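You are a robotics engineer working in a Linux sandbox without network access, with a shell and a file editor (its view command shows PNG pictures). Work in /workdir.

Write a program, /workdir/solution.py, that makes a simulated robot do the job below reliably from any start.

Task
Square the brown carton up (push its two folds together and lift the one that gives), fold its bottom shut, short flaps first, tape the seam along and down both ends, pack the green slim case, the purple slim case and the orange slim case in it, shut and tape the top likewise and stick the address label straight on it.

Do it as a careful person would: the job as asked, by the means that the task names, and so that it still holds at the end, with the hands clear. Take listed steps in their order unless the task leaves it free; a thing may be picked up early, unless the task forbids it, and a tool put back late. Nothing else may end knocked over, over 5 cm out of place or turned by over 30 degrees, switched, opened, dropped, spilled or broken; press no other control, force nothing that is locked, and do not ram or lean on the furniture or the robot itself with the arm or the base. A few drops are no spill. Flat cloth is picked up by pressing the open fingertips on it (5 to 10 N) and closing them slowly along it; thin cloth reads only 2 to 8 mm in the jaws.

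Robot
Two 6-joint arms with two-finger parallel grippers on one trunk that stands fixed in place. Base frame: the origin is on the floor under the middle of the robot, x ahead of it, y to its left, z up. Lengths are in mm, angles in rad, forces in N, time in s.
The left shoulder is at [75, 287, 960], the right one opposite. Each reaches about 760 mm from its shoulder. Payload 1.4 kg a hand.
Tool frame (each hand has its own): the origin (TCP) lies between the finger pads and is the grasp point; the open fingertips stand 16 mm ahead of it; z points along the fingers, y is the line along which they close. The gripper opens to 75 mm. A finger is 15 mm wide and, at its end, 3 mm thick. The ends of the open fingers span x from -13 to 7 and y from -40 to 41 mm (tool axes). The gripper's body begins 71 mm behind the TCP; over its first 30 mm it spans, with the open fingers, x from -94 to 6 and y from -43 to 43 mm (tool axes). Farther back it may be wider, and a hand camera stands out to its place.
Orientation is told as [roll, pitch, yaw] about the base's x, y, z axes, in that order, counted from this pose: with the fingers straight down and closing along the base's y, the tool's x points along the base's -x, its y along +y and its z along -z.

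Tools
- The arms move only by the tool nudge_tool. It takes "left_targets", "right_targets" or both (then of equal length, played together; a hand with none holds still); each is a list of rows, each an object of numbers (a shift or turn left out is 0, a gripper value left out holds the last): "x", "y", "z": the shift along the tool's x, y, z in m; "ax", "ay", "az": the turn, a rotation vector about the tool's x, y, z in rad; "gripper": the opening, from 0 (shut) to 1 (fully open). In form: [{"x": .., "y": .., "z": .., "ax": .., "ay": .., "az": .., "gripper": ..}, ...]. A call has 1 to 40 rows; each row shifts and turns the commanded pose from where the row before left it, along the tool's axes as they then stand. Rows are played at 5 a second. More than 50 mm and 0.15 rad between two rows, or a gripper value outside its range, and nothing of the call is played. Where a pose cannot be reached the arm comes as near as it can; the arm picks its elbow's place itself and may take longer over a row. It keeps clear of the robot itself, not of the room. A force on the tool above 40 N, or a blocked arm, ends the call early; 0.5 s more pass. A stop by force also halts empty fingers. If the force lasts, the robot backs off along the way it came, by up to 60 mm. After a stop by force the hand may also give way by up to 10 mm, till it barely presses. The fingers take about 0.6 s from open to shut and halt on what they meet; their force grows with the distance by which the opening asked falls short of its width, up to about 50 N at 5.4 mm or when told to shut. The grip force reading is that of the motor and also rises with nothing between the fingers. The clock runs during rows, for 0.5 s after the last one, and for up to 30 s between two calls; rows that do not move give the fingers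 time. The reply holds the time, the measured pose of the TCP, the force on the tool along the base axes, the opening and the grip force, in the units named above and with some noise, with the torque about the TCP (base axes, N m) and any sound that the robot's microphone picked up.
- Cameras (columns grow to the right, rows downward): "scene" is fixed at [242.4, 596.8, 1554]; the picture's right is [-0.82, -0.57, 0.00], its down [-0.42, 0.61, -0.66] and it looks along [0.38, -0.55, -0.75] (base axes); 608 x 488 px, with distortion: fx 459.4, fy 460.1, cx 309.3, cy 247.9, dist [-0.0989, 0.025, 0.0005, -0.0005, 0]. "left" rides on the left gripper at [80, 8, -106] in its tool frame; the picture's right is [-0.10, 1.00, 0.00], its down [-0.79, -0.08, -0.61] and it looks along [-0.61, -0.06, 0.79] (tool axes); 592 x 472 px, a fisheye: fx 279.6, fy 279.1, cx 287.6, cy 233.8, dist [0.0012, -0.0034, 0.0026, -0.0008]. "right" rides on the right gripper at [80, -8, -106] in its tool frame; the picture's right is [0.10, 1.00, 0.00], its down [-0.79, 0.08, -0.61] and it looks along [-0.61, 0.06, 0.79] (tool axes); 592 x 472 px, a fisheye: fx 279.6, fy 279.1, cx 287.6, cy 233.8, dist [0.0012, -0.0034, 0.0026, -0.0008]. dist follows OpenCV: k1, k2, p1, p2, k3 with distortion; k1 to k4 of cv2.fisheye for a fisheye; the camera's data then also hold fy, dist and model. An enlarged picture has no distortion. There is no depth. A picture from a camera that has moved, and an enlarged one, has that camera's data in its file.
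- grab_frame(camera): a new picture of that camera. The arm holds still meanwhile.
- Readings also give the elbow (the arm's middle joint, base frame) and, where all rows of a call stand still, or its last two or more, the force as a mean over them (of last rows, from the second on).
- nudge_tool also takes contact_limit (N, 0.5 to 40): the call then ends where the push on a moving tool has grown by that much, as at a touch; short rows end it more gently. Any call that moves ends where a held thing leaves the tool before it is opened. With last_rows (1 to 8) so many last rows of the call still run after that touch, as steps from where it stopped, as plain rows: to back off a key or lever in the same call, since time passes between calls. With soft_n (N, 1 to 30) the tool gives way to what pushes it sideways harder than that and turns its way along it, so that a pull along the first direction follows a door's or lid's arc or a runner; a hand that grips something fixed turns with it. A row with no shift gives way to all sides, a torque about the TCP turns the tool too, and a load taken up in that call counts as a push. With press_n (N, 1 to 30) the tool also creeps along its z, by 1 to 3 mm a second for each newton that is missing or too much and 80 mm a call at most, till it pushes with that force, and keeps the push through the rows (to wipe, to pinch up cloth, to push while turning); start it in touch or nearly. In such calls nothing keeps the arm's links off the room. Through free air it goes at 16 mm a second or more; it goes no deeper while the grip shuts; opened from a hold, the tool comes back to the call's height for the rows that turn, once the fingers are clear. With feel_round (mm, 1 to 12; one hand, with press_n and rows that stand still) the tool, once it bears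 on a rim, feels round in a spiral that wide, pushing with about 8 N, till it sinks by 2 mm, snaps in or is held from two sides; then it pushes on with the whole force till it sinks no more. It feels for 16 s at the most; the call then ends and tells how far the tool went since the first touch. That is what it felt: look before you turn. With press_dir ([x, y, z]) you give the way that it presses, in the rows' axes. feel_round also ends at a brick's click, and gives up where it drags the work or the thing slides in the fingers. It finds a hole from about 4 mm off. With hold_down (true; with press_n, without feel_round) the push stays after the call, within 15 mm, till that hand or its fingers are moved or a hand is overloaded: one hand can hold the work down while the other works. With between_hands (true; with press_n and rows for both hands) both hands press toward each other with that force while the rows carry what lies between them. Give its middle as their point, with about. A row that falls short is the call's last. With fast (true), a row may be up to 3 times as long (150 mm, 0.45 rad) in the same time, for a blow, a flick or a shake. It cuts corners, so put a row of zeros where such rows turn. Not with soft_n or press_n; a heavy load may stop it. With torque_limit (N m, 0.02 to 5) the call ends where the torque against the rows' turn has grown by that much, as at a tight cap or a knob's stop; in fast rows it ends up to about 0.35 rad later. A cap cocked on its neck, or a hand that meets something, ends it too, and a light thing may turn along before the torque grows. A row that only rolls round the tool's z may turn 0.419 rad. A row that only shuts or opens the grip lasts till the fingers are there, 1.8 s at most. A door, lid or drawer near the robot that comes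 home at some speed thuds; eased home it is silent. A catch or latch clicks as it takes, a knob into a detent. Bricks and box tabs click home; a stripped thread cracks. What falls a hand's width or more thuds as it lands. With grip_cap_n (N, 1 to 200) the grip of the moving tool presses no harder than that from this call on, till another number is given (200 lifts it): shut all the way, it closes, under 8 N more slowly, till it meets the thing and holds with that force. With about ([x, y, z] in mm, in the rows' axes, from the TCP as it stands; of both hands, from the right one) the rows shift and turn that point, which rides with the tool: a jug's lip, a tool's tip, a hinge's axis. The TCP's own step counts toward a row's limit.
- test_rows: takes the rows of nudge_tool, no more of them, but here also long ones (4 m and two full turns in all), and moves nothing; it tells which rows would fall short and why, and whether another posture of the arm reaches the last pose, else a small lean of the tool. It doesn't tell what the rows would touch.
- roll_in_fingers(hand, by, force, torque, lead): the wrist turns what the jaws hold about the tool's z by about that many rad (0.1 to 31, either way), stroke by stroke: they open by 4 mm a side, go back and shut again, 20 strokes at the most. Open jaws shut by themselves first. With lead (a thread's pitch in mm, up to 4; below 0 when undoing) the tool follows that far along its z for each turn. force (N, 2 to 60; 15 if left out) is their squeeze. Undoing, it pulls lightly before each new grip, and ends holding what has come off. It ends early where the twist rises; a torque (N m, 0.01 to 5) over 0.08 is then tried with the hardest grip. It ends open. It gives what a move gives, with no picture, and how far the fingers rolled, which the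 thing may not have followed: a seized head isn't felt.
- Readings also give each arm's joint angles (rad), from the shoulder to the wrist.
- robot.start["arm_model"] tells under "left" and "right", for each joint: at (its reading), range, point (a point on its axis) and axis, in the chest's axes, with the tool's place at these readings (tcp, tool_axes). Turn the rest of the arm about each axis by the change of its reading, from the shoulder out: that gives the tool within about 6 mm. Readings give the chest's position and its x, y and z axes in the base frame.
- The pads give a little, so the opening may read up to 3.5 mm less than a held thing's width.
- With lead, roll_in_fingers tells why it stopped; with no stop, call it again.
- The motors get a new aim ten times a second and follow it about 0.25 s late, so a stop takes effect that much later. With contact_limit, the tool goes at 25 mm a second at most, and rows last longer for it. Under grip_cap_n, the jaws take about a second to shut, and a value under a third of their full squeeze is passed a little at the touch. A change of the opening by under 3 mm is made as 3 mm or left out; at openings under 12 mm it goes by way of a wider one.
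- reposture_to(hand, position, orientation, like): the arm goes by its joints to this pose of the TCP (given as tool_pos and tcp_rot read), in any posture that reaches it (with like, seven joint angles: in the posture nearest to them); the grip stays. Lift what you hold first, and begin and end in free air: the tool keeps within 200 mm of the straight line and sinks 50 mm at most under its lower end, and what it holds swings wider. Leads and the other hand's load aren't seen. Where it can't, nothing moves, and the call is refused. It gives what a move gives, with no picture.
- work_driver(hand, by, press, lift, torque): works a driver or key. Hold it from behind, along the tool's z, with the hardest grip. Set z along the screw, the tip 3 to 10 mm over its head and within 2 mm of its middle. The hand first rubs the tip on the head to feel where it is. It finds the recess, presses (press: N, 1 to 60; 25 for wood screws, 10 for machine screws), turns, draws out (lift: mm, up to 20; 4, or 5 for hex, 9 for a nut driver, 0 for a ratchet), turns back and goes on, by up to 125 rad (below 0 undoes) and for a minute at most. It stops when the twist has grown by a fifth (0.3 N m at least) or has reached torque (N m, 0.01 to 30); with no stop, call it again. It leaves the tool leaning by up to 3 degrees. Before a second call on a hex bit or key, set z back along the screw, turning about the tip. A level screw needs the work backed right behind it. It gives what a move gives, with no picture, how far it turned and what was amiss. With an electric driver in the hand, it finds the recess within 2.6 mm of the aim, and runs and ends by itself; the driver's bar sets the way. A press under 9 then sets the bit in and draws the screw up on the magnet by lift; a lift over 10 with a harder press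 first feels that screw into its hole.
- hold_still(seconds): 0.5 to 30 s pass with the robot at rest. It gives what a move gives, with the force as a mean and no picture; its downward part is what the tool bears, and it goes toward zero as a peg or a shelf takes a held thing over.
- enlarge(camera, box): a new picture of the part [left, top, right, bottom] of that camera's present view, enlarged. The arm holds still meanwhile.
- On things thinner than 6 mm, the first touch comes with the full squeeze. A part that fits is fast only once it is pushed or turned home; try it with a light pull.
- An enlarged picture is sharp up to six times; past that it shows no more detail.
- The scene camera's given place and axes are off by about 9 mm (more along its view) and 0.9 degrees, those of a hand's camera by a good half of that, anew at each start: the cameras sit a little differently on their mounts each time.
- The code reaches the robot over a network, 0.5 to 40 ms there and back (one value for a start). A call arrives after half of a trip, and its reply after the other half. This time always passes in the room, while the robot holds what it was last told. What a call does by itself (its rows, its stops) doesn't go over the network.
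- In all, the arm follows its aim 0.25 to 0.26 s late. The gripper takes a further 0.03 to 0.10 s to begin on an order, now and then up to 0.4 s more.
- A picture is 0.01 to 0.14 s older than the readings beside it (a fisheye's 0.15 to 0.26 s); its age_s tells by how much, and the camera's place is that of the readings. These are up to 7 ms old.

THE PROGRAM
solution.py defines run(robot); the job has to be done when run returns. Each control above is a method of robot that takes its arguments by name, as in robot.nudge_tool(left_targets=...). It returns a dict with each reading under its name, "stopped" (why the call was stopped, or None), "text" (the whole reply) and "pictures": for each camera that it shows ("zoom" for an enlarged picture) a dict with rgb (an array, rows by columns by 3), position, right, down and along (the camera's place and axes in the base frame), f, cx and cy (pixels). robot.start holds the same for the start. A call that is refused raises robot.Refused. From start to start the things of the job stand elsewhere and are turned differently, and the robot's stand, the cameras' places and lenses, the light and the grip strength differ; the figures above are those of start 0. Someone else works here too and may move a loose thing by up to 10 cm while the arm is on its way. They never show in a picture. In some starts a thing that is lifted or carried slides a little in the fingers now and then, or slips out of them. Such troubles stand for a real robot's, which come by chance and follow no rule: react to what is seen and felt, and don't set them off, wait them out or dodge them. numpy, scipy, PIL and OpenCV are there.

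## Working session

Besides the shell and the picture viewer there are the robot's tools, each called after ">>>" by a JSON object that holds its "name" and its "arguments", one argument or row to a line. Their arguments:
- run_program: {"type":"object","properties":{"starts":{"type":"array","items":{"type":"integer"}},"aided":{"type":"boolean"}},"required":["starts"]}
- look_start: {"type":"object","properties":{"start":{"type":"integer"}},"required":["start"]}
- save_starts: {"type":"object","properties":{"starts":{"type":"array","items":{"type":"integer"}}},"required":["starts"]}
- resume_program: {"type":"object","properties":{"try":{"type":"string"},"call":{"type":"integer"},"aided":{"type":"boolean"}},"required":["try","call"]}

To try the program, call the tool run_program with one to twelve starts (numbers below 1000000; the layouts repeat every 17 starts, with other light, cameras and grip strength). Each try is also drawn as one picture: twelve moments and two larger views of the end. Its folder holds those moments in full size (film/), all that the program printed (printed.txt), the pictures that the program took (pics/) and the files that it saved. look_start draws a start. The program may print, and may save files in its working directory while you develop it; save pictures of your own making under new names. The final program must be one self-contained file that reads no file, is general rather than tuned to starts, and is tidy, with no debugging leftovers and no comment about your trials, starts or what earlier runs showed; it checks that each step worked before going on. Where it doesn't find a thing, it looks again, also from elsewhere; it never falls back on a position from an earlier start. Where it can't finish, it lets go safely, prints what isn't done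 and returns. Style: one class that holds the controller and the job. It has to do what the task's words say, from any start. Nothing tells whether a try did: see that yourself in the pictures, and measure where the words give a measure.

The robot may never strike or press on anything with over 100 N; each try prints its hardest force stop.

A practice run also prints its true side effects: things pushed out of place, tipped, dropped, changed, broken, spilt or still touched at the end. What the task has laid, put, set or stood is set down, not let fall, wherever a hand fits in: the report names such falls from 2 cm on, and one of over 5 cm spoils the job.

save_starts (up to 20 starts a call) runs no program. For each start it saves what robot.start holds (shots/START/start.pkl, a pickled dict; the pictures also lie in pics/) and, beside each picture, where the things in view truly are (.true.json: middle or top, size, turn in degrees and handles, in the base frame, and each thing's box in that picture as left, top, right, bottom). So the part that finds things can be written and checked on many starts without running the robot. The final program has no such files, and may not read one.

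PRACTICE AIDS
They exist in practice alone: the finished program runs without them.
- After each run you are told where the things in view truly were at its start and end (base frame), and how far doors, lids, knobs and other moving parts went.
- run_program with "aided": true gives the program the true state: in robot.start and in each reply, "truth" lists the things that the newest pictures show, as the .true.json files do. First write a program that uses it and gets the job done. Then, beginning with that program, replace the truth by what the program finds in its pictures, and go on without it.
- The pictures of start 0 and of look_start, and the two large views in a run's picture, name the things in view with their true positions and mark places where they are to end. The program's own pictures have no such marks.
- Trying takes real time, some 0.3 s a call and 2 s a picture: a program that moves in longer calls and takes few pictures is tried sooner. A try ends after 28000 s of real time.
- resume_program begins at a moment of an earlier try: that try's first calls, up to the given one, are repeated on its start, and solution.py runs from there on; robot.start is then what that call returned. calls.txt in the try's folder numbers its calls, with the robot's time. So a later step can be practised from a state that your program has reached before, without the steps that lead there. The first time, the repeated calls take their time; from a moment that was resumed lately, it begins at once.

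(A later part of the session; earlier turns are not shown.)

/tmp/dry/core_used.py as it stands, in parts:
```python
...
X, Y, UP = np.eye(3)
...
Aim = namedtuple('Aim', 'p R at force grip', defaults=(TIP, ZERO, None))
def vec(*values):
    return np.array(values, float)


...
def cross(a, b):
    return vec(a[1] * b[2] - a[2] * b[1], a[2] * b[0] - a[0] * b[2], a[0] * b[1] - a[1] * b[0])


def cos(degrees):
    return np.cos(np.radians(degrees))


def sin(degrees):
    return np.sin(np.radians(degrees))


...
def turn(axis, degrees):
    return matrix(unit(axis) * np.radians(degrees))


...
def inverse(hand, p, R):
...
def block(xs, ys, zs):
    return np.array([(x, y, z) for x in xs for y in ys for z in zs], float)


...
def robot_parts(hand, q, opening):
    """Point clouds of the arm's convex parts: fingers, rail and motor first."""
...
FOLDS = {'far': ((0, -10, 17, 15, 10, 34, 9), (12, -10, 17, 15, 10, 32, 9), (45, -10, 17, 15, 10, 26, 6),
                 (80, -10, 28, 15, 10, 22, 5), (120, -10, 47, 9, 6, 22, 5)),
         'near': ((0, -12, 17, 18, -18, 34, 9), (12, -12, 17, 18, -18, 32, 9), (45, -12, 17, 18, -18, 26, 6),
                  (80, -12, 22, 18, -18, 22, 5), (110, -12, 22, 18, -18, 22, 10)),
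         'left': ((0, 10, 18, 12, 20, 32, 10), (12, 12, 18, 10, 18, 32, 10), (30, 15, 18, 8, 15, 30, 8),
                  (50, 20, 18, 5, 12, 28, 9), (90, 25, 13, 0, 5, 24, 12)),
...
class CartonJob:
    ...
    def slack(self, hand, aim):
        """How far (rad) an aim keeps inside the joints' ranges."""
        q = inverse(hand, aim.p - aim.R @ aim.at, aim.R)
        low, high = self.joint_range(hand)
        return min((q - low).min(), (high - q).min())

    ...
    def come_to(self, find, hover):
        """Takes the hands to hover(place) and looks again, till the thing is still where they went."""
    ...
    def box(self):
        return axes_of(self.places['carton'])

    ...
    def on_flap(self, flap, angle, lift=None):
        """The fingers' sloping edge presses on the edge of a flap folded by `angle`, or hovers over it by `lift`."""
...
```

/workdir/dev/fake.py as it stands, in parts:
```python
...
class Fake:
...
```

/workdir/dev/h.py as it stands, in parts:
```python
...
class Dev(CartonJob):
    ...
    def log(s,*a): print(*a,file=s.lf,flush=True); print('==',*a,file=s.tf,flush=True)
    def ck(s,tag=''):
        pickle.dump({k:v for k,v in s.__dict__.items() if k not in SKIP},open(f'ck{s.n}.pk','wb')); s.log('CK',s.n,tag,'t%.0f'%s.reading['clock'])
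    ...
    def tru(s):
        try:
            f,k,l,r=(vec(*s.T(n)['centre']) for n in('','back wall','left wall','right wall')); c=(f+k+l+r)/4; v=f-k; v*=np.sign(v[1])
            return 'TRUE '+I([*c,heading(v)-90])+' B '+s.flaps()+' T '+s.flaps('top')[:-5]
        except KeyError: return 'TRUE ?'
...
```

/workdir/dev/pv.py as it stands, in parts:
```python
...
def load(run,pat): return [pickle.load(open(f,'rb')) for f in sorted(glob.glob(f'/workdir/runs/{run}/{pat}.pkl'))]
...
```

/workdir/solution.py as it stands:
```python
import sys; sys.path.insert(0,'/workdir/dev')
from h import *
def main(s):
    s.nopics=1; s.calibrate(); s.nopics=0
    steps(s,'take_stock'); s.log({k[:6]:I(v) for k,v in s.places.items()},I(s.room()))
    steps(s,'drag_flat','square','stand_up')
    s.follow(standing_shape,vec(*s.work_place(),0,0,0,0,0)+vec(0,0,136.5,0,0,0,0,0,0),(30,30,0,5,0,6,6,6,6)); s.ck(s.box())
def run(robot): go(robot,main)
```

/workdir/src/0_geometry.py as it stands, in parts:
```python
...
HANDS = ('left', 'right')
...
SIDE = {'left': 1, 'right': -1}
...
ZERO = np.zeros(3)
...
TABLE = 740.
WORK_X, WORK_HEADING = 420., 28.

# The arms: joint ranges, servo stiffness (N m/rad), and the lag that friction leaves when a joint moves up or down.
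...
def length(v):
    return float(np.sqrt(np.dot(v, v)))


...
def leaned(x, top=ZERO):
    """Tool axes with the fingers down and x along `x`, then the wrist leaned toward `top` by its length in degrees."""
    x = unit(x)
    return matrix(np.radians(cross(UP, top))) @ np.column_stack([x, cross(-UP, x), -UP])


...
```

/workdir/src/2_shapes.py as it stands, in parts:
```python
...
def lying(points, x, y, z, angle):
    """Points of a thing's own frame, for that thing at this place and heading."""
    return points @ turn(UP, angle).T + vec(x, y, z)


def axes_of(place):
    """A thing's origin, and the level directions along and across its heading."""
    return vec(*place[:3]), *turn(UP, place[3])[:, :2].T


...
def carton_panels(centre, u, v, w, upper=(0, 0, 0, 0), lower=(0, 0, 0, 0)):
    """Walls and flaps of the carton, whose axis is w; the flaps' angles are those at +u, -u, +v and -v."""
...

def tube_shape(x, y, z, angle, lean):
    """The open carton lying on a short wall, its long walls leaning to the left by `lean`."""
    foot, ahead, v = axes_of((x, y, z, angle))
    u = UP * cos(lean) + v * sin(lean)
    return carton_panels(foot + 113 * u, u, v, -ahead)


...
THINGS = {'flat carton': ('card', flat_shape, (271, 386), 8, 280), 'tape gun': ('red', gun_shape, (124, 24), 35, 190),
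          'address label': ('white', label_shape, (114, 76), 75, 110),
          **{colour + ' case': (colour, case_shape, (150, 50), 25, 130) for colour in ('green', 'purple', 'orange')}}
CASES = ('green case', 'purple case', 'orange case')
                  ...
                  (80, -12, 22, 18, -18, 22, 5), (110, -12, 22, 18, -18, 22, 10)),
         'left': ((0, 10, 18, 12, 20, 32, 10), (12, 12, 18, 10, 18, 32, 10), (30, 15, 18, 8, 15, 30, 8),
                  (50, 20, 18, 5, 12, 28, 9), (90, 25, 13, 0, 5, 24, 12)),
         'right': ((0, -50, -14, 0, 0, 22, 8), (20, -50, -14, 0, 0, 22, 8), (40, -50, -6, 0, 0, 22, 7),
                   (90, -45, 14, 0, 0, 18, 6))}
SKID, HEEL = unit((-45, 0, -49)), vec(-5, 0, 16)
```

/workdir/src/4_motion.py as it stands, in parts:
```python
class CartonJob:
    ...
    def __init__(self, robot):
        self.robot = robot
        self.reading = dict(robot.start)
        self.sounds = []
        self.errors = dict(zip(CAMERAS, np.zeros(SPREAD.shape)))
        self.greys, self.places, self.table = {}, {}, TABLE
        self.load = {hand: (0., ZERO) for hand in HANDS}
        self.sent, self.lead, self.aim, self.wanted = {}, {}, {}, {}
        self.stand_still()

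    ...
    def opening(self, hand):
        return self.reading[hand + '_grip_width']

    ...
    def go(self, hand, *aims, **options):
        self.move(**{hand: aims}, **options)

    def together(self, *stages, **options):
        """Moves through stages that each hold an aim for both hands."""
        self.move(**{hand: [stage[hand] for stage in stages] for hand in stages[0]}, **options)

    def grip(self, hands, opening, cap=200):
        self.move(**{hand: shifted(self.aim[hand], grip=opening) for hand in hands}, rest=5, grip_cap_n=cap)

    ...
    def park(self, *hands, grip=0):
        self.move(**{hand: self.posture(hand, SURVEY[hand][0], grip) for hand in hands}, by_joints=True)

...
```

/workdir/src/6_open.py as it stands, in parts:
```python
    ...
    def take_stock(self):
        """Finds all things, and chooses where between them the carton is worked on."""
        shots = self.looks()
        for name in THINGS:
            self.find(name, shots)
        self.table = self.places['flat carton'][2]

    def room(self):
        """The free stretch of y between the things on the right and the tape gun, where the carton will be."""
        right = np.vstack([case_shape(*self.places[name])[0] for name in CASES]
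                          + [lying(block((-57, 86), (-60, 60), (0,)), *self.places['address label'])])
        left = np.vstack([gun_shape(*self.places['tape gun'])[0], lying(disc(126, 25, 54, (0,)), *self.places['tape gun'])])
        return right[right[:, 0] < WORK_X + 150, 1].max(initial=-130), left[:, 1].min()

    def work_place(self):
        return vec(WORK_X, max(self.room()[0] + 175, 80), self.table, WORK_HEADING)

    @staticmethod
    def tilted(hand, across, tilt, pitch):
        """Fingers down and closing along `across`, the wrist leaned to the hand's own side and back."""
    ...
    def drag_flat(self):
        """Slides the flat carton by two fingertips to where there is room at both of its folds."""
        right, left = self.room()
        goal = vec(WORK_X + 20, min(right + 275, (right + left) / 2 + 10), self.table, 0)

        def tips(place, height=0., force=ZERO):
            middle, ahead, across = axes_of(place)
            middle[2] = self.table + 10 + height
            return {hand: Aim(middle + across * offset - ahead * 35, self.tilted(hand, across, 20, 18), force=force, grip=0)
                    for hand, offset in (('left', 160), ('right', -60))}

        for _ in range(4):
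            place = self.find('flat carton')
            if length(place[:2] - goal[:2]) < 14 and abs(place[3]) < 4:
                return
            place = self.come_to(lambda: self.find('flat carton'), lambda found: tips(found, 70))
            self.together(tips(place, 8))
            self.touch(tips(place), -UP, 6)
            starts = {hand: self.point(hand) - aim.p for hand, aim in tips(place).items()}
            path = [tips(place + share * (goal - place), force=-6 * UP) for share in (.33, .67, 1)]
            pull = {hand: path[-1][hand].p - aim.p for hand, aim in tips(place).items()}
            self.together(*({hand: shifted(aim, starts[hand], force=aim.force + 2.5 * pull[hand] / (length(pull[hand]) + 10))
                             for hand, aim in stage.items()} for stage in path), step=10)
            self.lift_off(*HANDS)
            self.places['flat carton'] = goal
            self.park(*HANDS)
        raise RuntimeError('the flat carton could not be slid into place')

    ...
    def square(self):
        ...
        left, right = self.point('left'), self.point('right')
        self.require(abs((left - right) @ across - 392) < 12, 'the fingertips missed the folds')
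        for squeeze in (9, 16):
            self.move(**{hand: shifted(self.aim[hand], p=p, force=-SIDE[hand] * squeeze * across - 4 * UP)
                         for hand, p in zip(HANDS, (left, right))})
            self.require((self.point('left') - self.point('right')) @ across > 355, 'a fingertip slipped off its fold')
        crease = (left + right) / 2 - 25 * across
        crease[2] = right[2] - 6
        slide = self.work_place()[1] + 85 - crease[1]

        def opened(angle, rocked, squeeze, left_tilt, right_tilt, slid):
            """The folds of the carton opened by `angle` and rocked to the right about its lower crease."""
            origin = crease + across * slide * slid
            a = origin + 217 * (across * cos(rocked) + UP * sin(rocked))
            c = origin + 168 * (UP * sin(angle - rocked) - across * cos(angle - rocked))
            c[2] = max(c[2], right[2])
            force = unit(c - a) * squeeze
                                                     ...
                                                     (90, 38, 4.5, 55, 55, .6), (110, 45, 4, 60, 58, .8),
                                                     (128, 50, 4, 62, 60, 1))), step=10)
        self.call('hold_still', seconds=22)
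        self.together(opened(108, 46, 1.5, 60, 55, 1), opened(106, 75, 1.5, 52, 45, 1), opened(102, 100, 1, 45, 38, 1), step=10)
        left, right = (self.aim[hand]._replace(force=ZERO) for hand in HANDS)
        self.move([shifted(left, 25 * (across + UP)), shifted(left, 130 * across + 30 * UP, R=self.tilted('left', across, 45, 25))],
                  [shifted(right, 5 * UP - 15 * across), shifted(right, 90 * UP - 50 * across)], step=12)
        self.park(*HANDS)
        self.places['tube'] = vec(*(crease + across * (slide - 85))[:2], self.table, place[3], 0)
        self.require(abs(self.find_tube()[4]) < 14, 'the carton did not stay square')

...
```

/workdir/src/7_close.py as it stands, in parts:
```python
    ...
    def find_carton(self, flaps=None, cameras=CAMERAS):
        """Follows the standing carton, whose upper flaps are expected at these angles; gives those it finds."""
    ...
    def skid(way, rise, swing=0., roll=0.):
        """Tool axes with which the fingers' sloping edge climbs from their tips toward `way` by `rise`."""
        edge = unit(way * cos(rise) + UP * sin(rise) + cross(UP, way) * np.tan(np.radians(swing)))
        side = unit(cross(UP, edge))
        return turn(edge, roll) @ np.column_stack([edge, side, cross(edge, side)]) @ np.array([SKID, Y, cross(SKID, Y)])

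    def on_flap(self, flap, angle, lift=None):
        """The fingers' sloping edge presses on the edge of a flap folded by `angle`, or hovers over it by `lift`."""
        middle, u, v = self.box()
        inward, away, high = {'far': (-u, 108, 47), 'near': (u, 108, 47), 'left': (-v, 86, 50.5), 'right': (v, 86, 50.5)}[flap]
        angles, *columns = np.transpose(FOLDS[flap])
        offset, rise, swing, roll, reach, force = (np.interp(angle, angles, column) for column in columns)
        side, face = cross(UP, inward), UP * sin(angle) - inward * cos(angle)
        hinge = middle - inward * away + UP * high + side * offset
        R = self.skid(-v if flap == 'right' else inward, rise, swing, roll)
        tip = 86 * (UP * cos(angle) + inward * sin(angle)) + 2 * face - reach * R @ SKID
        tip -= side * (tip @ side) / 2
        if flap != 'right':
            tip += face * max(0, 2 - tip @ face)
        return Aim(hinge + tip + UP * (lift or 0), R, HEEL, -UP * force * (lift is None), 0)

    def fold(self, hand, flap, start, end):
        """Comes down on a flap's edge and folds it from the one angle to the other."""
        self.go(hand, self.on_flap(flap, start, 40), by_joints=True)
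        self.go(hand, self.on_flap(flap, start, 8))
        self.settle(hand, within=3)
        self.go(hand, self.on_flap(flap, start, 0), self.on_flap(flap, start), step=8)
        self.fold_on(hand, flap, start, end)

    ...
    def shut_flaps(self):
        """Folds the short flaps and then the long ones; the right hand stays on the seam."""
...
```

View /workdir/dev/a.png

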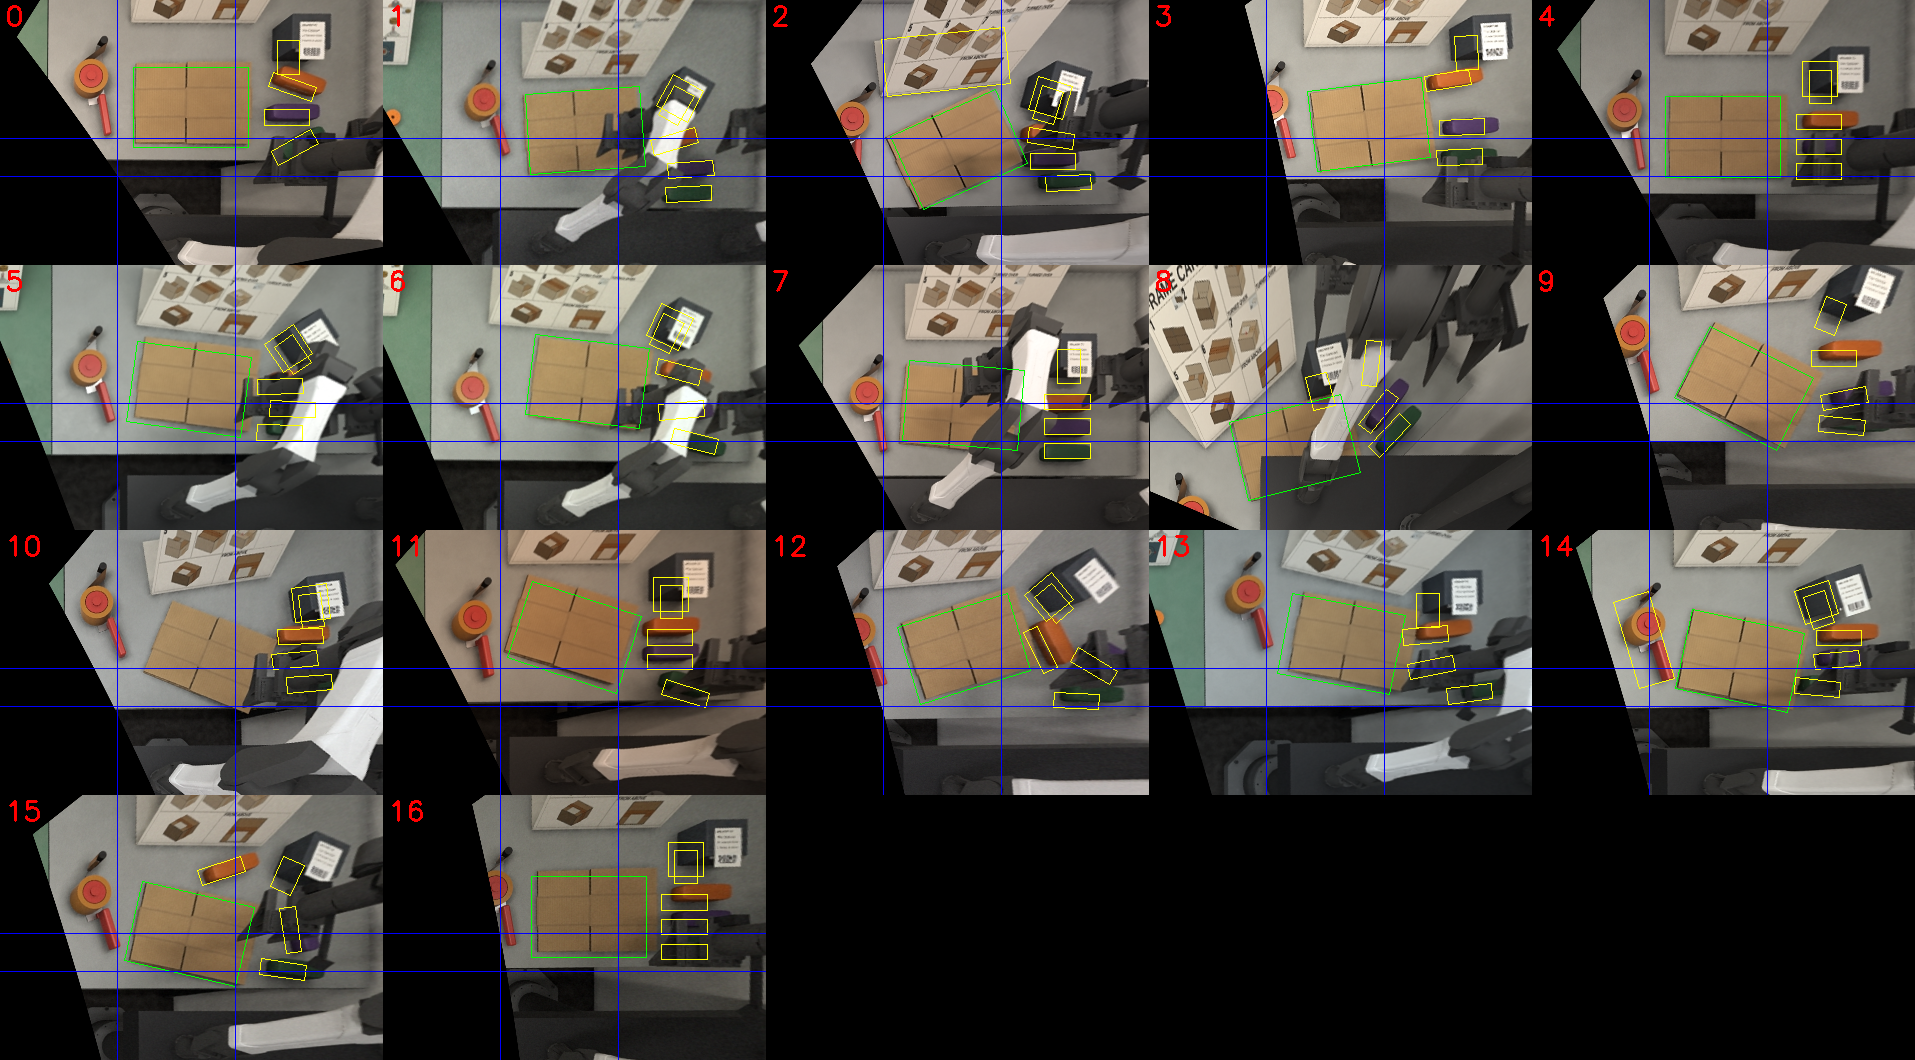

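```bash
cd /workdir && cat > /tmp/t.py <<'EOF'
from fake import *
import core_used as C
s=Dev(Fake(4)); F0=dict(C.FOLDS)
def best(hand,fl,angs):
    o=[]
    for sw in(-20,-15,-10,-5,0,5,10):
        for ro in(0,7,14):
            C.FOLDS[fl]=np.array(F0[fl],float); 
            if hand=='right': C.FOLDS[fl][:,3]=sw; C.FOLDS[fl][:,4]=ro+(5 if fl=='right' else 0)
            else: C.FOLDS[fl][:,3]+=sw
            o.append((min(s.slack(hand,s.on_flap(fl,a)) for a in angs),sw,ro))
    return max(o)
RO=vec(197,31,0)
def gun(p,psi,lean):
    u=turn(UP,psi)[:,0]; z=cross(u,UP); x=-UP*cos(lean)-u*sin(lean); return Aim(p,np.column_stack([x,cross(z,x),z]),RO)
for y in(50,80):
 for x in(390,410,430,455):
  o=[]
  for psi in(16,22,28,34):
    r=[]
    for z in(136.5,52.3):
      s.places['carton']=vec(x,y,740+z,psi,0,0,0,0,0); c,u,v=s.box(); t=c+UP*52.5
      r.append([min(best('left','far',(0,60,120))[0],best('left','near',(0,60,110))[0]),min(best('right','right',(0,40,88))[0],best('right','left',(0,45,90))[0]),
        min(s.slack('left',gun(t+u*a+UP*b,psi,l)) for a,b,l in((-135,-50,0),(-120,38,0),(0,12,0))),min(s.slack('left',gun(t+u*a+UP*b,psi,l)) for a,b,l in((135,14,52),(122,-62,52)))])
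    o.append(' '.join('%3.0f'%(100*a) for a in np.min(r,0)))
  print(x,y,' | '.join(o))
EOF
dev/py /tmp/t.py
```

```text
390 50  29  18   9   9 |  29  18  12  27 |  29  20  17  34 |  30  24  24  40
410 50  25  10  14 -25 |  26  10  16  22 |  26  21  21  34 |  27  22  27  40
430 50  20   3  19 -25 |  23   3  21 -25 |  24  14  25  33 |  24  15  31  41
455 50  10 -14  26 -25 |  10  -4  27 -25 |  18   3  31 -25 |  21   8  36  39
390 80  23   3   3   8 |  31   3   5  22 |  33  12   9  28 |  34  15  14  34
410 80  20  -8   8 -25 |  28  -4   9  19 |  30   7  13  28 |  31   7  18  35
430 80  18 -22  13 -25 |  24 -11  14 -25 |  27  -1  17  29 |  29  -0  22  35
455 80   9 -25  20 -25 |  15 -25  21 -25 |  19 -18  24 -25 |  23  -7  28  34
```

```bash
cd /workdir && sed -i 's/for psi in(16,22,28,34)/for psi in(34,40,46,55)/; s/for y in(50,80)/for y in(40,65,90)/; s/for x in(390,410,430,455)/for x in(400,425,455)/' /tmp/t.py && dev/py /tmp/t.py
```

```text
400 40  30  22  28  42 |  28  23  36  44 |  27  24  42  35 |  30 -25  44  22
425 40  27  22  33  43 |  24  23  40  49 |  24 -25  42  42 |  26 -25  45  28
455 40  19   9  39  40 |  20 -22  42  50 |  18 -25  43  51 |  22 -25  47  36
400 65  30  18  21  37 |  31  19  28  44 |  33  20  36  36 |  30 -25  43  24
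425 65  26  12  25  38 |  28  16  32  44 |  30 -25  40  43 |  29 -25  43  30
455 65  18   4  32  37 |  22 -25  38  45 |  25 -25  42  52 |  25 -25  44  38
400 90  30   4  13  32 |  31  16  20  38 |  31  17  27  38 |  32 -25  40  25
425 90  27  -2  18  33 |  28   9  24  40 |  28 -25  32  45 |  29 -25  42  32
455 90  24 -10  25  32 |  24 -25  31  41 |  23 -25  38  48 |  25 -25  43  39
```

```bash
cd /workdir
sed -n 95,104p dev/mo.py; grep -v "^#" runs/041_start4/solution.py | head -30
```

```text
    def grip(s,h,w,rows=3,**k): return s.move('grip',rest=rows,**{h:s.aim[h].but(grip=w)},**k)
    def by(s,h,d,tag='by',**k): return s.move(tag,**{h:s.aim[h].but(d)},**k)
    def T(s,name): return s.truth['brown carton'+(' '+name if name else '')]
def finger(side,w): return V(-3,side*(w/2+1),16)
def pinchR(h,e,gam,eps):
    """e: unit axis from right to left; tool leans gam toward d(eps)"""
    fw=np.cross(e,UP); d=fw*np.cos(eps)-UP*np.sin(eps); n=-SG[h]*e
    return frame(n*np.cos(gam)+d*np.sin(gam),x=d*np.cos(gam)-n*np.sin(gam))
END=V(-3,0,16)
import sys; sys.path.insert(0,'/workdir/dev')
from job import *
def run(robot):
    b=start(robot,4,('040_start4',33))
    c=V(444,82,853); e=az(D(91)); e1=az(D(93)); g=25; e0=25
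    b.move('clear',right=b.aim['right'].but(V(0,-30,70)),left=b.aim['left'].but(V(0,40,0)))
    b.move('ready',**pinch(c+UP*25,e,125,g,e0,0,grip=60),joint=True)
    b.move('near',**pinch(c,e,95,g,e0,0)); b.pic('scene')
    b.move('touch',**pinch(c,e,87,g,e0,7),step=5)
    hw=np.linalg.norm(b.point('left')-b.point('right'))/2; b.log('half',hw)
    b.move('lift',**pinch(c+UP*70,e,hw,g,e0+5,7),step=12); b.pic('scene')
    b.move('turn',**seqs([pinch(V(425,70,925),e,hw,g,e0+45,7),pinch(V(405,60,905),e1,hw,g,e0+90,7)]),step=12,turn=.08); b.pic('scene')
    b.move('down',**pinch(V(405,60,874),e1,hw,g,e0+90,7),step=8); b.pic('scene')
    b.move('off',**pinch(V(405,60,876),e1,135,g,e0+90,0),step=10); b.pic('scene'); b.pic('left'); b.pic('right')
if __name__=='__main__': run(None)
```

```bash
cd /workdir && cat > /tmp/t.py <<'EOF'
from fake import *
s=Dev(Fake(4))
def pose(th,a,b):
    x,y,psi=a+(b-a)*min(th/75,1); u,v=turn(UP,psi)[:,:2].T; R=turn(v,th); U,W=R@u,R@UP
    return vec(x,y,740+136.5*cos(th)+113*sin(th)+8*sin(2*th)),U,v,W
def aim(h,th,a,b,gam,side,e0,pu):
    c,U,v,W=pose(th,a,b); n=-SIDE[h]*v; d=U*cos(e0)-W*sin(e0); z=n*cos(gam)+d*sin(gam); x=side*(d*cos(gam)-n*sin(gam))
    return Aim(c+U*pu+W*15-n*88,np.column_stack([x,cross(z,x),z]))
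def low(h,A):
    q=inverse(h,A.p-A.R@A.at,A.R); P=np.vstack(robot_parts(h,q,60)[:9]); return P[:,2].min()-740
for a in(vec(410,55,35),vec(455,55,35),vec(420,70,15),vec(440,70,0)):
  for b in(vec(440,80,0),vec(410,80,0)):
    res={}
    for h in HANDS:
      for pu in(-50,0,50):
        o=[]
        for gam,side in((15,1),(28,1),(15,-1),(30,-1),(45,-1),(60,-1),(72,-1)):
            for e0 in range(-10,70,10):
                A=[aim(h,t,a,b,gam,side,e0,pu) for t in(0,30,60,90)]; m=min(s.slack(h,x) for x in A)
                o.append((round(m,2),gam,side,e0,int(min(low(h,x) for x in A)) if m>0 else 0))
        res[h[0],pu]=max(o)
    print(a,b,*[f'{k[0]}{k[1]}:{float(v[0])},{v[1:]}'.replace(' ','') for k,v in res.items()])
EOF
dev/py /tmp/t.py
```

```text
[410.  55.  35.] [440.  80.   0.] l-50:-0.07,(60,-1,10,0) l0:-0.07,(45,-1,30,0) l50:0.03,(60,-1,20,50) r-50:0.04,(60,-1,20,104) r0:0.05,(28,1,0,95) r50:0.11,(28,1,10,50)
[410.  55.  35.] [410.  80.   0.] l-50:-0.09,(60,-1,10,0) l0:-0.04,(28,1,30,0) l50:0.03,(60,-1,20,50) r-50:0.04,(45,-1,40,97) r0:0.05,(60,-1,30,95) r50:0.11,(28,1,10,50)
[455.  55.  35.] [440.  80.   0.] l-50:-0.07,(60,-1,10,0) l0:-0.02,(60,-1,20,0) l50:0.05,(45,-1,30,19) r-50:0.04,(60,-1,20,104) r0:0.04,(60,-1,20,100) r50:0.08,(45,-1,40,13)
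[455.  55.  35.] [410.  80.   0.] l-50:-0.07,(60,-1,10,0) l0:-0.01,(28,1,30,0) l50:0.12,(28,1,30,40) r-50:0.04,(45,-1,40,97) r0:0.05,(60,-1,30,95) r50:0.07,(28,1,0,55)
[420.  70.  15.] [440.  80.   0.] l-50:-0.1,(30,-1,30,0) l0:0.02,(72,-1,20,100) l50:0.19,(60,-1,20,50) r-50:0.35,(28,1,30,116) r0:0.39,(28,1,20,95) r50:0.41,(28,1,20,45)
[420.  70.  15.] [410.  80.   0.] l-50:-0.01,(30,-1,30,0) l0:0.12,(30,-1,30,44) l50:0.23,(30,-1,30,-5) r-50:0.35,(28,1,30,116) r0:0.39,(28,1,20,95) r50:0.41,(28,1,20,45)
[440.  70.   0.] [440.  80.   0.] l-50:0.09,(30,-1,20,84) l0:0.22,(30,-1,20,49) l50:0.33,(30,-1,20,0) r-50:0.32,(28,1,30,116) r0:0.35,(28,1,30,90) r50:0.35,(28,1,30,40)
[440.  70.   0.] [410.  80.   0.] l-50:0.17,(30,-1,20,84) l0:0.31,(30,-1,20,49) l50:0.42,(45,-1,20,26) r-50:0.32,(28,1,30,116) r0:0.35,(28,1,30,90) r50:0.35,(28,1,30,40)
```

```bash
cd /workdir
python3 - <<'EOF'
import re
p='/workdir/src/0_geometry.py'
s=open(p).read()
s=s.replace("WORK_X, WORK_HEADING = 420., 28.\n","WORK_HEADING = 35.\n")
open(p,'w').write(s)
p='/workdir/src/2_shapes.py'
s=open(p).read()
s=s.replace('''def tube_shape(x, y, z, angle, lean):
    """The open carton lying on a short wall, its long walls leaning to the left by `lean`."""
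    foot, ahead, v = axes_of((x, y, z, angle))
    u = UP * cos(lean) + v * sin(lean)
    return carton_panels(foot + 113 * u, u, v, -ahead)
''','''def tube_shape(x, y, z, angle, lower, lean, left, right):
    """The carton lying on a short wall, open toward the robot, its long walls leaning to the left by `lean`."""
    foot, ahead, v = axes_of((x, y, z, angle))
    u = UP * cos(lean) + v * sin(lean)
    return carton_panels(foot + 113 * u, u, v, -ahead, (0, 0, left, right), (lower,) * 4)
''')
s=s.replace("""         'left': ((0, 10, 18, 12, 20, 32, 10), (12, 12, 18, 10, 18, 32, 10), (30, 15, 18, 8, 15, 30, 8),
                  (50, 20, 18, 5, 12, 28, 9), (90, 25, 13, 0, 5, 24, 12)),
         'right': ((0, -50, -14, 0, 0, 22, 8), (20, -50, -14, 0, 0, 22, 8), (40, -50, -6, 0, 0, 22, 7),
                   (90, -45, 14, 0, 0, 18, 6))}""","""         'left': ((0, 0, 18, 0, 18, 32, 10), (12, 0, 18, 0, 18, 32, 10), (30, 5, 18, 0, 15, 30, 8),
                  (50, 10, 18, 0, 12, 28, 9), (90, 20, 13, 0, 7, 24, 12)),
         'right': ((0, -40, -14, 0, 14, 22, 8), (20, -40, -14, 0, 14, 22, 8), (40, -40, -6, 0, 12, 22, 7),
                   (90, -35, 14, 0, 8, 18, 6))}""")
open(p,'w').write(s)

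p='/workdir/src/6_open.py'
s=open(p).read()
a=s.index("        self.table = self.places['flat carton'][2]"); b=s.index("    @staticmethod\n    def tilted")
s=s[:a]+'''        self.table = self.places['flat carton'][2]
        self.gun_home = self.places['tape gun']
        outlines = {name: np.vstack(THINGS[name][1](*self.places[name])) for name in THINGS}
        right = np.vstack([outlines[name] for name in CASES]
                          + [lying(block((-57, 86), (-60, 60), (0,)), *self.places['address label'])])
        x = np.clip(min(points[:, 0].min() for points in outlines.values()) + 115, 395, 455)
        y = np.clip((right[:, 1] + 152 - .7 * abs(right[:, 0] - x + 42)).max(), 55, 110)
        self.work = vec(x, y, WORK_HEADING)
        self.room = right[right[:, 0] < 570, 1].max(initial=-130), outlines['tape gun'][:, 1].min() - 10

'''+s[b:]
s=s.replace("right, left = self.room()\n        goal = vec(WORK_X + 20,","right, left = self.room\n        goal = vec(max(self.work[0], 440),")
s=s.replace("slide = self.work_place()[1] + 85 - crease[1]","slide = max(self.room[0] + 175, 80) + 85 - crease[1]")
a=s.index("        self.places['tube'] = vec(*(crease")
s=s[:a]+'''        self.places['tube'] = vec(*(crease + across * (slide - 85))[:2], self.table, place[3], 0, 0, 0, 0)
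        self.require(abs(self.find_tube()[5]) < 14, 'the carton did not stay square')

    def find_tube(self):
        place = self.follow(tube_shape, self.places['tube'], (30, 30, 0, 5, 0, 5, 5, 5))
        self.require(place is not None, 'the carton does not lie open')
        self.places['tube'] = place
        return place

    def stand_up(self):
        """Takes the lying carton by the long flaps that face the robot and raises them in two strokes."""
        lower = self.places['tube'][4]
        middle = 52.3 if lower else 136.5

        def start(place):
            foot, ahead, across = axes_of(place)
            return vec(*(foot - 127 * ahead + 168 * sin(place[5]) * across)[:2], place[3])

        def ends(x, y, angle, raised, pitch, up=0., back=0., wide=0., grip=None):
            """Both hands at the long flaps' ends, the carton being raised from lying (0) to standing (90)."""
            end, ahead, across = axes_of((x, y, self.table + up + (middle + 126) * sin(raised) + 168 * cos(raised), angle))
            end -= back * (ahead * cos(raised) - UP * sin(raised))
            return {hand: Aim(end + SIDE[hand] * across * (86 + wide - 76 * sin(bent) * (1 - raised / 90)),
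                              leaned(-ahead, (pitch - 90) * ahead), ZERO, grip=grip)
                    for hand, bent in zip(HANDS, self.places['tube'][6:])}

        first = start(self.come_to(self.find_tube, lambda found: ends(*start(found), 0, 40, 45, 32, 44, 44)))
        last = vec(self.work[0] + 55, first[1], 6)
        half = vec(first[0] + 27, first[1], first[2] / 2)
        self.together(ends(*first, 0, 25, back=32))
        self.settle(*HANDS, within=2.5)
        self.together(ends(*first, 0, 25), step=12)
        self.grip_flaps(*HANDS)
        self.together(*(ends(*(first + share * (half - first)), 45 * share, 25 + 43 * share, up)
                        for share, up in ((.33, 5), (.67, 8), (1, 0))), step=15)
        for hand in HANDS:
            self.grip([hand], 16)
            self.go(hand, ends(*half, 45, 25)[hand])
            self.grip_flaps(hand)
        self.together(*(ends(*(half + share * (last - half)), 45 + 45 * share, 25 + 43 * share, up)
                        for share, up in ((.33, 10), (.67, 12), (1, 12), (1, -2))), step=15)
        self.grip(HANDS, 40)
        self.together(ends(*last, 90, 60, back=55))
        self.park(*HANDS)
        self.places['carton'] = vec(last[0] - 55, last[1] - 6, self.table + middle, last[2], lower, 0, 0, 0, 0)

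    def grip_flaps(self, *hands):
        self.grip(hands, 0, 20)
        self.require(all(self.opening(hand) > 1 for hand in hands), 'a hand missed its flap')

    def carry(self):
        """Takes the standing carton by its long flaps to where it is worked on."""

        def ends(place, up=0., grip=None):
            middle, u, v = axes_of(place)
            tops = {hand: middle - 15 * u + SIDE[hand] * v * (86 - 74 * sin(bent)) + UP * (50.5 + 74 * cos(bent) + up)
                    for hand, bent in zip(HANDS, place[7:])}
            return {hand: Aim(top, leaned(-u, -32 * u), ZERO, grip=grip) for hand, top in tops.items()}

        def find():
            self.find_carton()
            return self.places['carton']

        for _ in range(3):
            place = find()
            if length(place[:2] - self.work[:2]) < 14 and abs(place[3] - self.work[2]) < 4:
                return
            place = self.come_to(find, lambda found: ends(found, 65, 44))
            goal = np.r_[self.work[:2], place[2], self.work[2], place[4:]]
            self.together(ends(place, 35), ends(place), step=12)
            self.grip_flaps(*HANDS)
            self.together(ends(place, 10), *(ends(place + share * (goal - place), 10) for share in (.33, .67, 1)), step=12)
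            self.settle(*HANDS, within=3)
            self.together(ends(goal, -1), step=6)
            self.grip(HANDS, 40)
            self.together(ends(goal, 60))
            self.park(*HANDS)
            self.places['carton'] = goal
        raise RuntimeError('the carton could not be set in its place')
'''
open(p,'w').write(s)

p='/workdir/src/7_close.py'
s=open(p).read()
s=s.replace("def on_flap(self, flap, angle, lift=None):","def on_flap(self, flap, angle, lift=None, twist=None):")
s=s.replace("R = self.skid(-v if flap == 'right' else inward, rise, swing, roll)","R = self.skid(-v if flap == 'right' else inward, rise, swing + (self.twists[flap] if twist is None else twist), roll)")
s=s.replace('''        self.go(hand, self.on_flap(flap, start, 40), by_joints=True)
''','''        self.twists[flap] = max((0, -4, 4, -8, 8, -12, -16), key=lambda twist: min(
            .15, *(self.slack(hand, self.on_flap(flap, angle, twist=twist)) for angle, *_ in FOLDS[flap])))
        self.go(hand, self.on_flap(flap, start, 40), by_joints=True)
''')
open(p,'w').write(s)
p='/workdir/src/4_motion.py'
s=open(p).read()
s=s.replace("self.greys, self.places, self.table = {}, {}, TABLE\n","self.greys, self.places, self.twists = {}, {}, {}\n        self.table, self.work, self.room, self.gun_home = TABLE, None, None, None\n")
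open(p,'w').write(s)
EOF
cat > /tmp/t.py <<'EOF'
from fake import *
class D(Dev):
    def follow(s,shape,guess,*a,**k): return guess
    def settle(s,*a,**k): pass
    def grip_flaps(s,*a): pass
    def require(s,*a): pass
def low(): return [(l.split()[2].split('<')[0],l.split()[3],l.split()[-1]) for l in open('trace.txt') if l.startswith('#') and float(l.split()[-1][1:])<.15]
for x,y in((395,55),(455,70)):
  for lower in(0,90):
    s=D(Fake(4)); s.nopics=1; s.park(*HANDS); s.work=vec(x,y,35); s.places['tube']=vec(440,85,740,0,lower,0,0,0)
    s.stand_up(); s.carry(); s.shut_flaps(); print(x,lower,s.twists,low())
EOF
dev/py /tmp/t.py
```

```text
395 0 {'far': 0, 'near': 0, 'right': -12, 'left': 0} [('stand_up:962', 'r', 'm0.05'), ('stand_up:965', 'r', 'm0.05'), ('stand_up:968', 'r', 'm-0.25'), ('stand_up:970', 'r', 'm-0.25'), ('stand_up:971', 'r', 'm-0.25'), ('carry:1004', 'l', 'm-0.02'), ('fold:1050', 'l', 'm0.08'), ('fold:1050', 'r', 'm0.14')]
395 90 {'far': 0, 'near': 0, 'right': -4, 'left': 0} [('fold:1050', 'r', 'm0.01'), ('fold:1051', 'r', 'm0.14')]
455 0 {'far': 0, 'near': 0, 'right': -4, 'left': -16} [('stand_up:962', 'r', 'm0.05'), ('stand_up:965', 'r', 'm0.05'), ('stand_up:968', 'r', 'm-0.25'), ('stand_up:970', 'r', 'm-0.25'), ('stand_up:971', 'r', 'm-0.25'), ('come_to:805', 'r', 'm-0.09'), ('carry:1004', 'l', 'm0.04'), ('carry:1004', 'r', 'm-0.25'), ('fold:1050', 'l', 'm-0.18'), ('fold:1051', 'l', 'm0.14'), ('fold:1050', 'r', 'm-0.30'), ('fold:1051', 'r', 'm-0.25'), ('fold:1053', 'r', 'm-0.25'), ('fold_on:1057', 'r', 'm-0.25'), ('fold_on:1057', 'r', 'm-0.25'), ('shut_flaps:1077', 'r', 'm-0.25'), ('fold:1050', 'r', 'm-0.09'), ('fold:1051', 'r', 'm0.07'), ('fold:1053', 'r', 'm0.07')]
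455 90 {'far': 0, 'near': 0, 'right': -16, 'left': -8} [('stand_up:968', 'r', 'm-0.25'), ('stand_up:970', 'r', 'm-0.25'), ('stand_up:971', 'r', 'm-0.25')]
```

```bash
cd /workdir && python3 - <<'EOF'
p='/workdir/src/6_open.py'
s=open(p).read()
s=s.replace("+ 115, 395, 455)","+ 110, 395, 445)").replace(".max(), 55, 110)",".max(), 245 - x / 2, 110)")
s=s.replace("""45 * share, 25 + 43 * share, up)
                        for share, up in ((.33, 5)""","""40 * share, 25 + 38 * share, up)
                        for share, up in ((.33, 5)""").replace("ends(*half, 45, 25)[hand]","ends(*half, 40, 10)[hand]").replace("45 + 45 * share, 25 + 43 * share, up)","40 + 50 * share, 10 + 48 * share, up)").replace("ends(*last, 90, 60, back=55)","ends(*last, 90, 48, back=50)")
s=s.replace("last = vec(self.work[0] + 55, first[1], 6)","last = vec(self.work[0] + 45, max(self.work[1], 60), 6)")
s=s.replace("return {hand: Aim(top, leaned(-u, -32 * u), ZERO, grip=grip) for hand, top in tops.items()}","return {hand: Aim(top, leaned(-u, (SIDE[hand] * 6 - 32) * u), ZERO, grip=grip) for hand, top in tops.items()}")
open(p,'w').write(s)
EOF
sed -i 's/(455,70)/(445,30),(420,55)/' /tmp/t.py; dev/py /tmp/t.py
```

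```text
395 0 {'far': 0, 'near': 0, 'right': -12, 'left': 0} [('carry:1004', 'l', 'm-0.04'), ('fold:1050', 'l', 'm0.08'), ('fold:1050', 'r', 'm0.14')]
395 90 {'far': 0, 'near': 0, 'right': -4, 'left': 0} [('fold:1050', 'r', 'm0.01'), ('fold:1051', 'r', 'm0.14')]
445 0 {'far': -8, 'near': 0, 'right': -16, 'left': -8} [('carry:1000', 'l', 'm0.13'), ('carry:1004', 'l', 'm-0.12'), ('fold:1050', 'l', 'm-0.01'), ('fold:1050', 'r', 'm-0.25'), ('fold:1051', 'r', 'm0.04'), ('fold:1053', 'r', 'm0.11')]
445 90 {'far': 0, 'near': 0, 'right': -12, 'left': 0} [('fold:1050', 'r', 'm-0.12'), ('fold:1051', 'r', 'm0.12')]
420 0 {'far': 0, 'near': 0, 'right': -12, 'left': -4} [('carry:1004', 'l', 'm-0.04'), ('fold:1050', 'l', 'm0.02'), ('fold:1050', 'r', 'm-0.25'), ('fold:1051', 'r', 'm0.12'), ('fold:1050', 'r', 'm0.06')]
420 90 {'far': 0, 'near': 0, 'right': -8, 'left': 0} [('fold:1050', 'r', 'm0.02')]
```

```bash
cd /workdir && sed -i 's/leaned(-u, (SIDE\[hand\] \* 6 - 32) \* u)/leaned(-u, -35 * u)/' src/6_open.py && cat >> dev/h.py <<'EOF'
def auto(robot,plan,redo=0,cls=Dev):
    """plan: list of step names or callables; a resumed run goes on after the step of its checkpoint"""
    import glob
    res=None
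    if robot.start['clock']>1:
        c=[]
        for f in sorted(glob.glob('/workdir/runs/*/ck*.pk'))[::-1][:400]:
            try: d=pickle.load(open(f,'rb')); r=d['reading']
            except Exception: continue
            c.append((abs(r['clock']-robot.start['clock'])/10+sum(length(vec(*r[h+'_tool_pos'])-robot.start[h+'_tool_pos']) for h in HANDS),len(c),f,d['n']))
        e,_,f,n=min(c); res=f.split('/')[-2],n
    def main(s):
        if res: s.log('resumed',res,'%.2f'%e)
        k=getattr(s,'stage',2 if res else 0)-redo*bool(res)
        for i,st in list(enumerate(plan))[k:]:
            s.nopics=st=='calibrate'
            if isinstance(st,str): n,*a=st.split(':'); getattr(s,n)(*a)
            else: st(s)
            s.stage=i+1; s.ck((st if isinstance(st,str) else st.__name__)+' '+s.tru())
    go(robot,main,res,cls)
EOF
cat > solution.py <<'EOF'
import sys; sys.path.insert(0,'/workdir/dev')
from h import *
def run(robot): auto(robot,['calibrate','take_stock','drag_flat','square','stand_up','carry','shut_flaps'])
EOF
```

```text
(no output)
```

>>> {"name": "run_program", "arguments": {
  "starts": [4,13],
  "aided": true
}}

```text
start 4: the program ran to its end; ended at 310 s after 168 calls; force stops 0; side effects: parcel right bottom is still touched; parcel front bottom is still touched; picture: runs/070_start4/film.png
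truly, at the start (base frame, mm): brown carton middle [435.0, 235.0, 742.0], turned -90.0 degrees; green slim case middle [317.0, -175.0, 759.0], turned -90.0 degrees; brown carton inside top [390.0, 235.0, 828.0], turned -90.0 degrees; purple slim case middle [401.0, -175.0, 759.0], turned -90.0 degrees; orange slim case middle [485.0, -175.0, 759.0], turned -90.0 degrees; address label middle [605.0, -180.0, 815.0], turned -90.0 degrees; brown carton right bottom flap middle [345.0, 40.0, 745.0], turned to -0.0 degrees (shut 90.0, open 0.0); brown carton back bottom flap middle [341.0, 65.0, 752.0], turned to 0.0 degrees (shut 90.0, open 0.0); brown carton back wall middle [435.0, 65.0, 752.0], turned to 178.0 degrees (shut 90.0, open 0.0); brown carton front bottom flap middle [341.0, 235.0, 742.0], turned to 0.0 degrees (shut 90.0, open 0.0); brown carton left bottom flap middle [345.0, 260.0, 749.0], turned to 0.0 degrees (shut 90.0, open 0.0); brown carton back top flap middle [529.0, 65.0, 752.0], turned to 0.0 degrees (shut 90.0, open 0.0); brown carton left wall middle [435.0, 260.0, 749.0], turned to 2.0 degrees (shut 90.0, open 0.0); label feeder middle [631.0, -180.0, 777.0], turned -90.0 degrees; brown carton front top flap middle [529.0, 235.0, 742.0], turned to 0.0 degrees (shut 90.0, open 0.0); brown carton left top flap middle [525.0, 260.0, 749.0], turned to 0.0 degrees (shut 90.0, open 0.0)
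truly, at the end (base frame, mm): brown carton middle [377.0, 138.0, 877.0], turned -148.0 degrees; green slim case middle [317.0, -175.0, 759.0], turned -90.0 degrees; brown carton inside top [423.0, 64.0, 922.0], turned -148.0 degrees; purple slim case middle [401.0, -175.0, 759.0], turned -90.0 degrees; orange slim case middle [485.0, -175.0, 759.0], turned -90.0 degrees; address label middle [605.0, -180.0, 815.0], turned -90.0 degrees; brown carton right wall middle [324.0, 2.0, 876.0], turned to 86.7 degrees (shut 90.0, open 0.0); brown carton right top flap middle [325.0, 3.0, 786.0], turned to 1.2 degrees (shut 90.0, open 0.0); brown carton right bottom flap middle [323.0, 2.0, 966.0], turned to -1.2 degrees (shut 90.0, open 0.0); brown carton back wall middle [461.0, -14.0, 877.0], turned to 93.3 degrees (shut 90.0, open 0.0); brown carton back bottom flap middle [460.0, -14.0, 971.0], turned to 1.1 degrees (shut 90.0, open 0.0); brown carton back top flap middle [461.0, -13.0, 783.0], turned to 1.1 degrees (shut 90.0, open 0.0); brown carton front top flap middle [377.0, 137.0, 783.0], turned to 0.6 degrees (shut 90.0, open 0.0); brown carton front bottom flap middle [376.0, 138.0, 971.0], turned to -1.4 degrees (shut 90.0, open 0.0); brown carton left bottom flap middle [482.0, 104.0, 948.0], turned to 56.3 degrees (shut 90.0, open 0.0); brown carton left wall middle [514.0, 121.0, 877.0], turned to 86.7 degrees (shut 90.0, open 0.0)
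truly, parts that move: brown carton right bottom flap turns from 90 (shut) to 0 (open) degrees: -0 at the start, -1.2 to 1.2 on the way, -1.2 at the end; brown carton back bottom flap turns from 90 (shut) to 0 (open) degrees: 0 at the start, -0.4 to 1.1 on the way, 1.1 at the end; brown carton back wall turns from 90 (shut) to 0 (open) degrees: 178 at the start, 45.2 to 178 on the way, 93.3 at the end; brown carton front bottom flap turns from 90 (shut) to 0 (open) degrees: 0 at the start, -1.4 to 1.7 on the way, -1.4 at the end; brown carton left bottom flap turns from 90 (shut) to 0 (open) degrees: 0 at the start, -0.6 to 126.4 on the way, 56.3 at the end; brown carton back top flap turns from 90 (shut) to 0 (open) degrees: 0 at the start, 0 to 2.3 on the way, 1.1 at the end; brown carton left wall turns from 90 (shut) to 0 (open) degrees: 2 at the start, 2 to 134.8 on the way, 86.7 at the end; brown carton front top flap turns from 90 (shut) to 0 (open) degrees: 0 at the start, -0.6 to 1.2 on the way, 0.6 at the end
EXC ValueError('Number of samples, -1, must be non-negative.')

start 13: the program ran to its end; ended at 176 s after 110 calls; force stops 0; side effects: parcel is still touched; parcel right is still touched; parcel back is still touched; picture: runs/070_start13/film.png
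truly, at the start (base frame, mm): brown carton middle [527.0, 230.0, 742.0], turned -101.0 degrees; green slim case middle [343.0, -290.0, 759.0], turned 97.0 degrees; brown carton inside top [483.0, 239.0, 828.0], turned -101.0 degrees; purple slim case middle [433.0, -161.0, 759.0], turned -79.0 degrees; orange slim case middle [541.0, -141.0, 759.0], turned -85.0 degrees; address label middle [626.0, -148.0, 815.0], turned -90.0 degrees; brown carton back bottom flap middle [401.0, 82.0, 752.0], turned to 0.0 degrees (shut 90.0, open 0.0); brown carton right bottom flap middle [400.0, 57.0, 745.0], turned to -0.0 degrees (shut 90.0, open 0.0); brown carton front bottom flap middle [435.0, 249.0, 742.0], turned to 0.0 degrees (shut 90.0, open 0.0); brown carton left bottom flap middle [443.0, 272.0, 749.0], turned to 0.0 degrees (shut 90.0, open 0.0); brown carton back wall middle [493.0, 63.0, 752.0], turned to 178.0 degrees (shut 90.0, open 0.0); brown carton right wall middle [488.0, 39.0, 745.0], turned to 2.0 degrees (shut 90.0, open 0.0); brown carton left wall middle [531.0, 255.0, 749.0], turned to 2.0 degrees (shut 90.0, open 0.0); brown carton back top flap middle [585.0, 45.0, 752.0], turned to 0.0 degrees (shut 90.0, open 0.0); brown carton front top flap middle [618.0, 212.0, 742.0], turned to 0.0 degrees (shut 90.0, open 0.0); brown carton left top flap middle [620.0, 237.0, 749.0], turned to 0.0 degrees (shut 90.0, open 0.0)
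truly, at the end (base frame, mm): brown carton middle [453.0, 276.0, 742.0], turned -91.0 degrees; green slim case middle [343.0, -290.0, 759.0], turned 97.0 degrees; brown carton inside top [409.0, 276.0, 829.0], turned -91.0 degrees; purple slim case middle [433.0, -161.0, 759.0], turned -79.0 degrees; orange slim case middle [541.0, -141.0, 759.0], turned -85.0 degrees; address label middle [626.0, -148.0, 815.0], turned -90.0 degrees; brown carton left wall middle [453.0, 302.0, 759.0], turned to 9.1 degrees (shut 90.0, open 0.0); brown carton right wall middle [451.0, 81.0, 755.0], turned to 9.1 degrees (shut 90.0, open 0.0); brown carton left top flap middle [543.0, 301.0, 759.0], turned to 0.0 degrees (shut 90.0, open 0.0); brown carton back wall middle [451.0, 108.0, 772.0], turned to 170.9 degrees (shut 90.0, open 0.0); brown carton left bottom flap middle [364.0, 303.0, 759.0], turned to 0.0 degrees (shut 90.0, open 0.0); brown carton right bottom flap middle [361.0, 83.0, 755.0], turned to -0.0 degrees (shut 90.0, open 0.0); brown carton right top flap middle [541.0, 81.0, 755.0], turned to -0.0 degrees (shut 90.0, open 0.0); brown carton front top flap middle [547.0, 275.0, 742.0], turned to 0.0 degrees (shut 90.0, open 0.0); brown carton front bottom flap middle [359.0, 277.0, 742.0], turned to 0.0 degrees (shut 90.0, open 0.0); brown carton back bottom flap middle [358.0, 109.0, 772.0], turned to 0.0 degrees (shut 90.0, open 0.0)
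truly, parts that move: brown carton back bottom flap turns from 90 (shut) to 0 (open) degrees: 0 at the start, 0 to 0 on the way, 0 at the end; brown carton right bottom flap turns from 90 (shut) to 0 (open) degrees: -0 at the start, -0 to -0 on the way, -0 at the end; brown carton front bottom flap turns from 90 (shut) to 0 (open) degrees: 0 at the start, 0 to 0 on the way, 0 at the end; brown carton left bottom flap turns from 90 (shut) to 0 (open) degrees: 0 at the start, 0 to 0 on the way, 0 at the end; brown carton back wall turns from 90 (shut) to 0 (open) degrees: 178 at the start, 170.9 to 178 on the way, 170.9 at the end; brown carton right wall turns from 90 (shut) to 0 (open) degrees: 2 at the start, 2 to 9.1 on the way, 9.1 at the end; brown carton left wall turns from 90 (shut) to 0 (open) degrees: 2 at the start, 2 to 9.1 on the way, 9.1 at the end; brown carton back top flap turns from 90 (shut) to 0 (open) degrees: 0 at the start, 0 to 0 on the way, 0 at the end
EXC RuntimeError('the fold did not rise')
```

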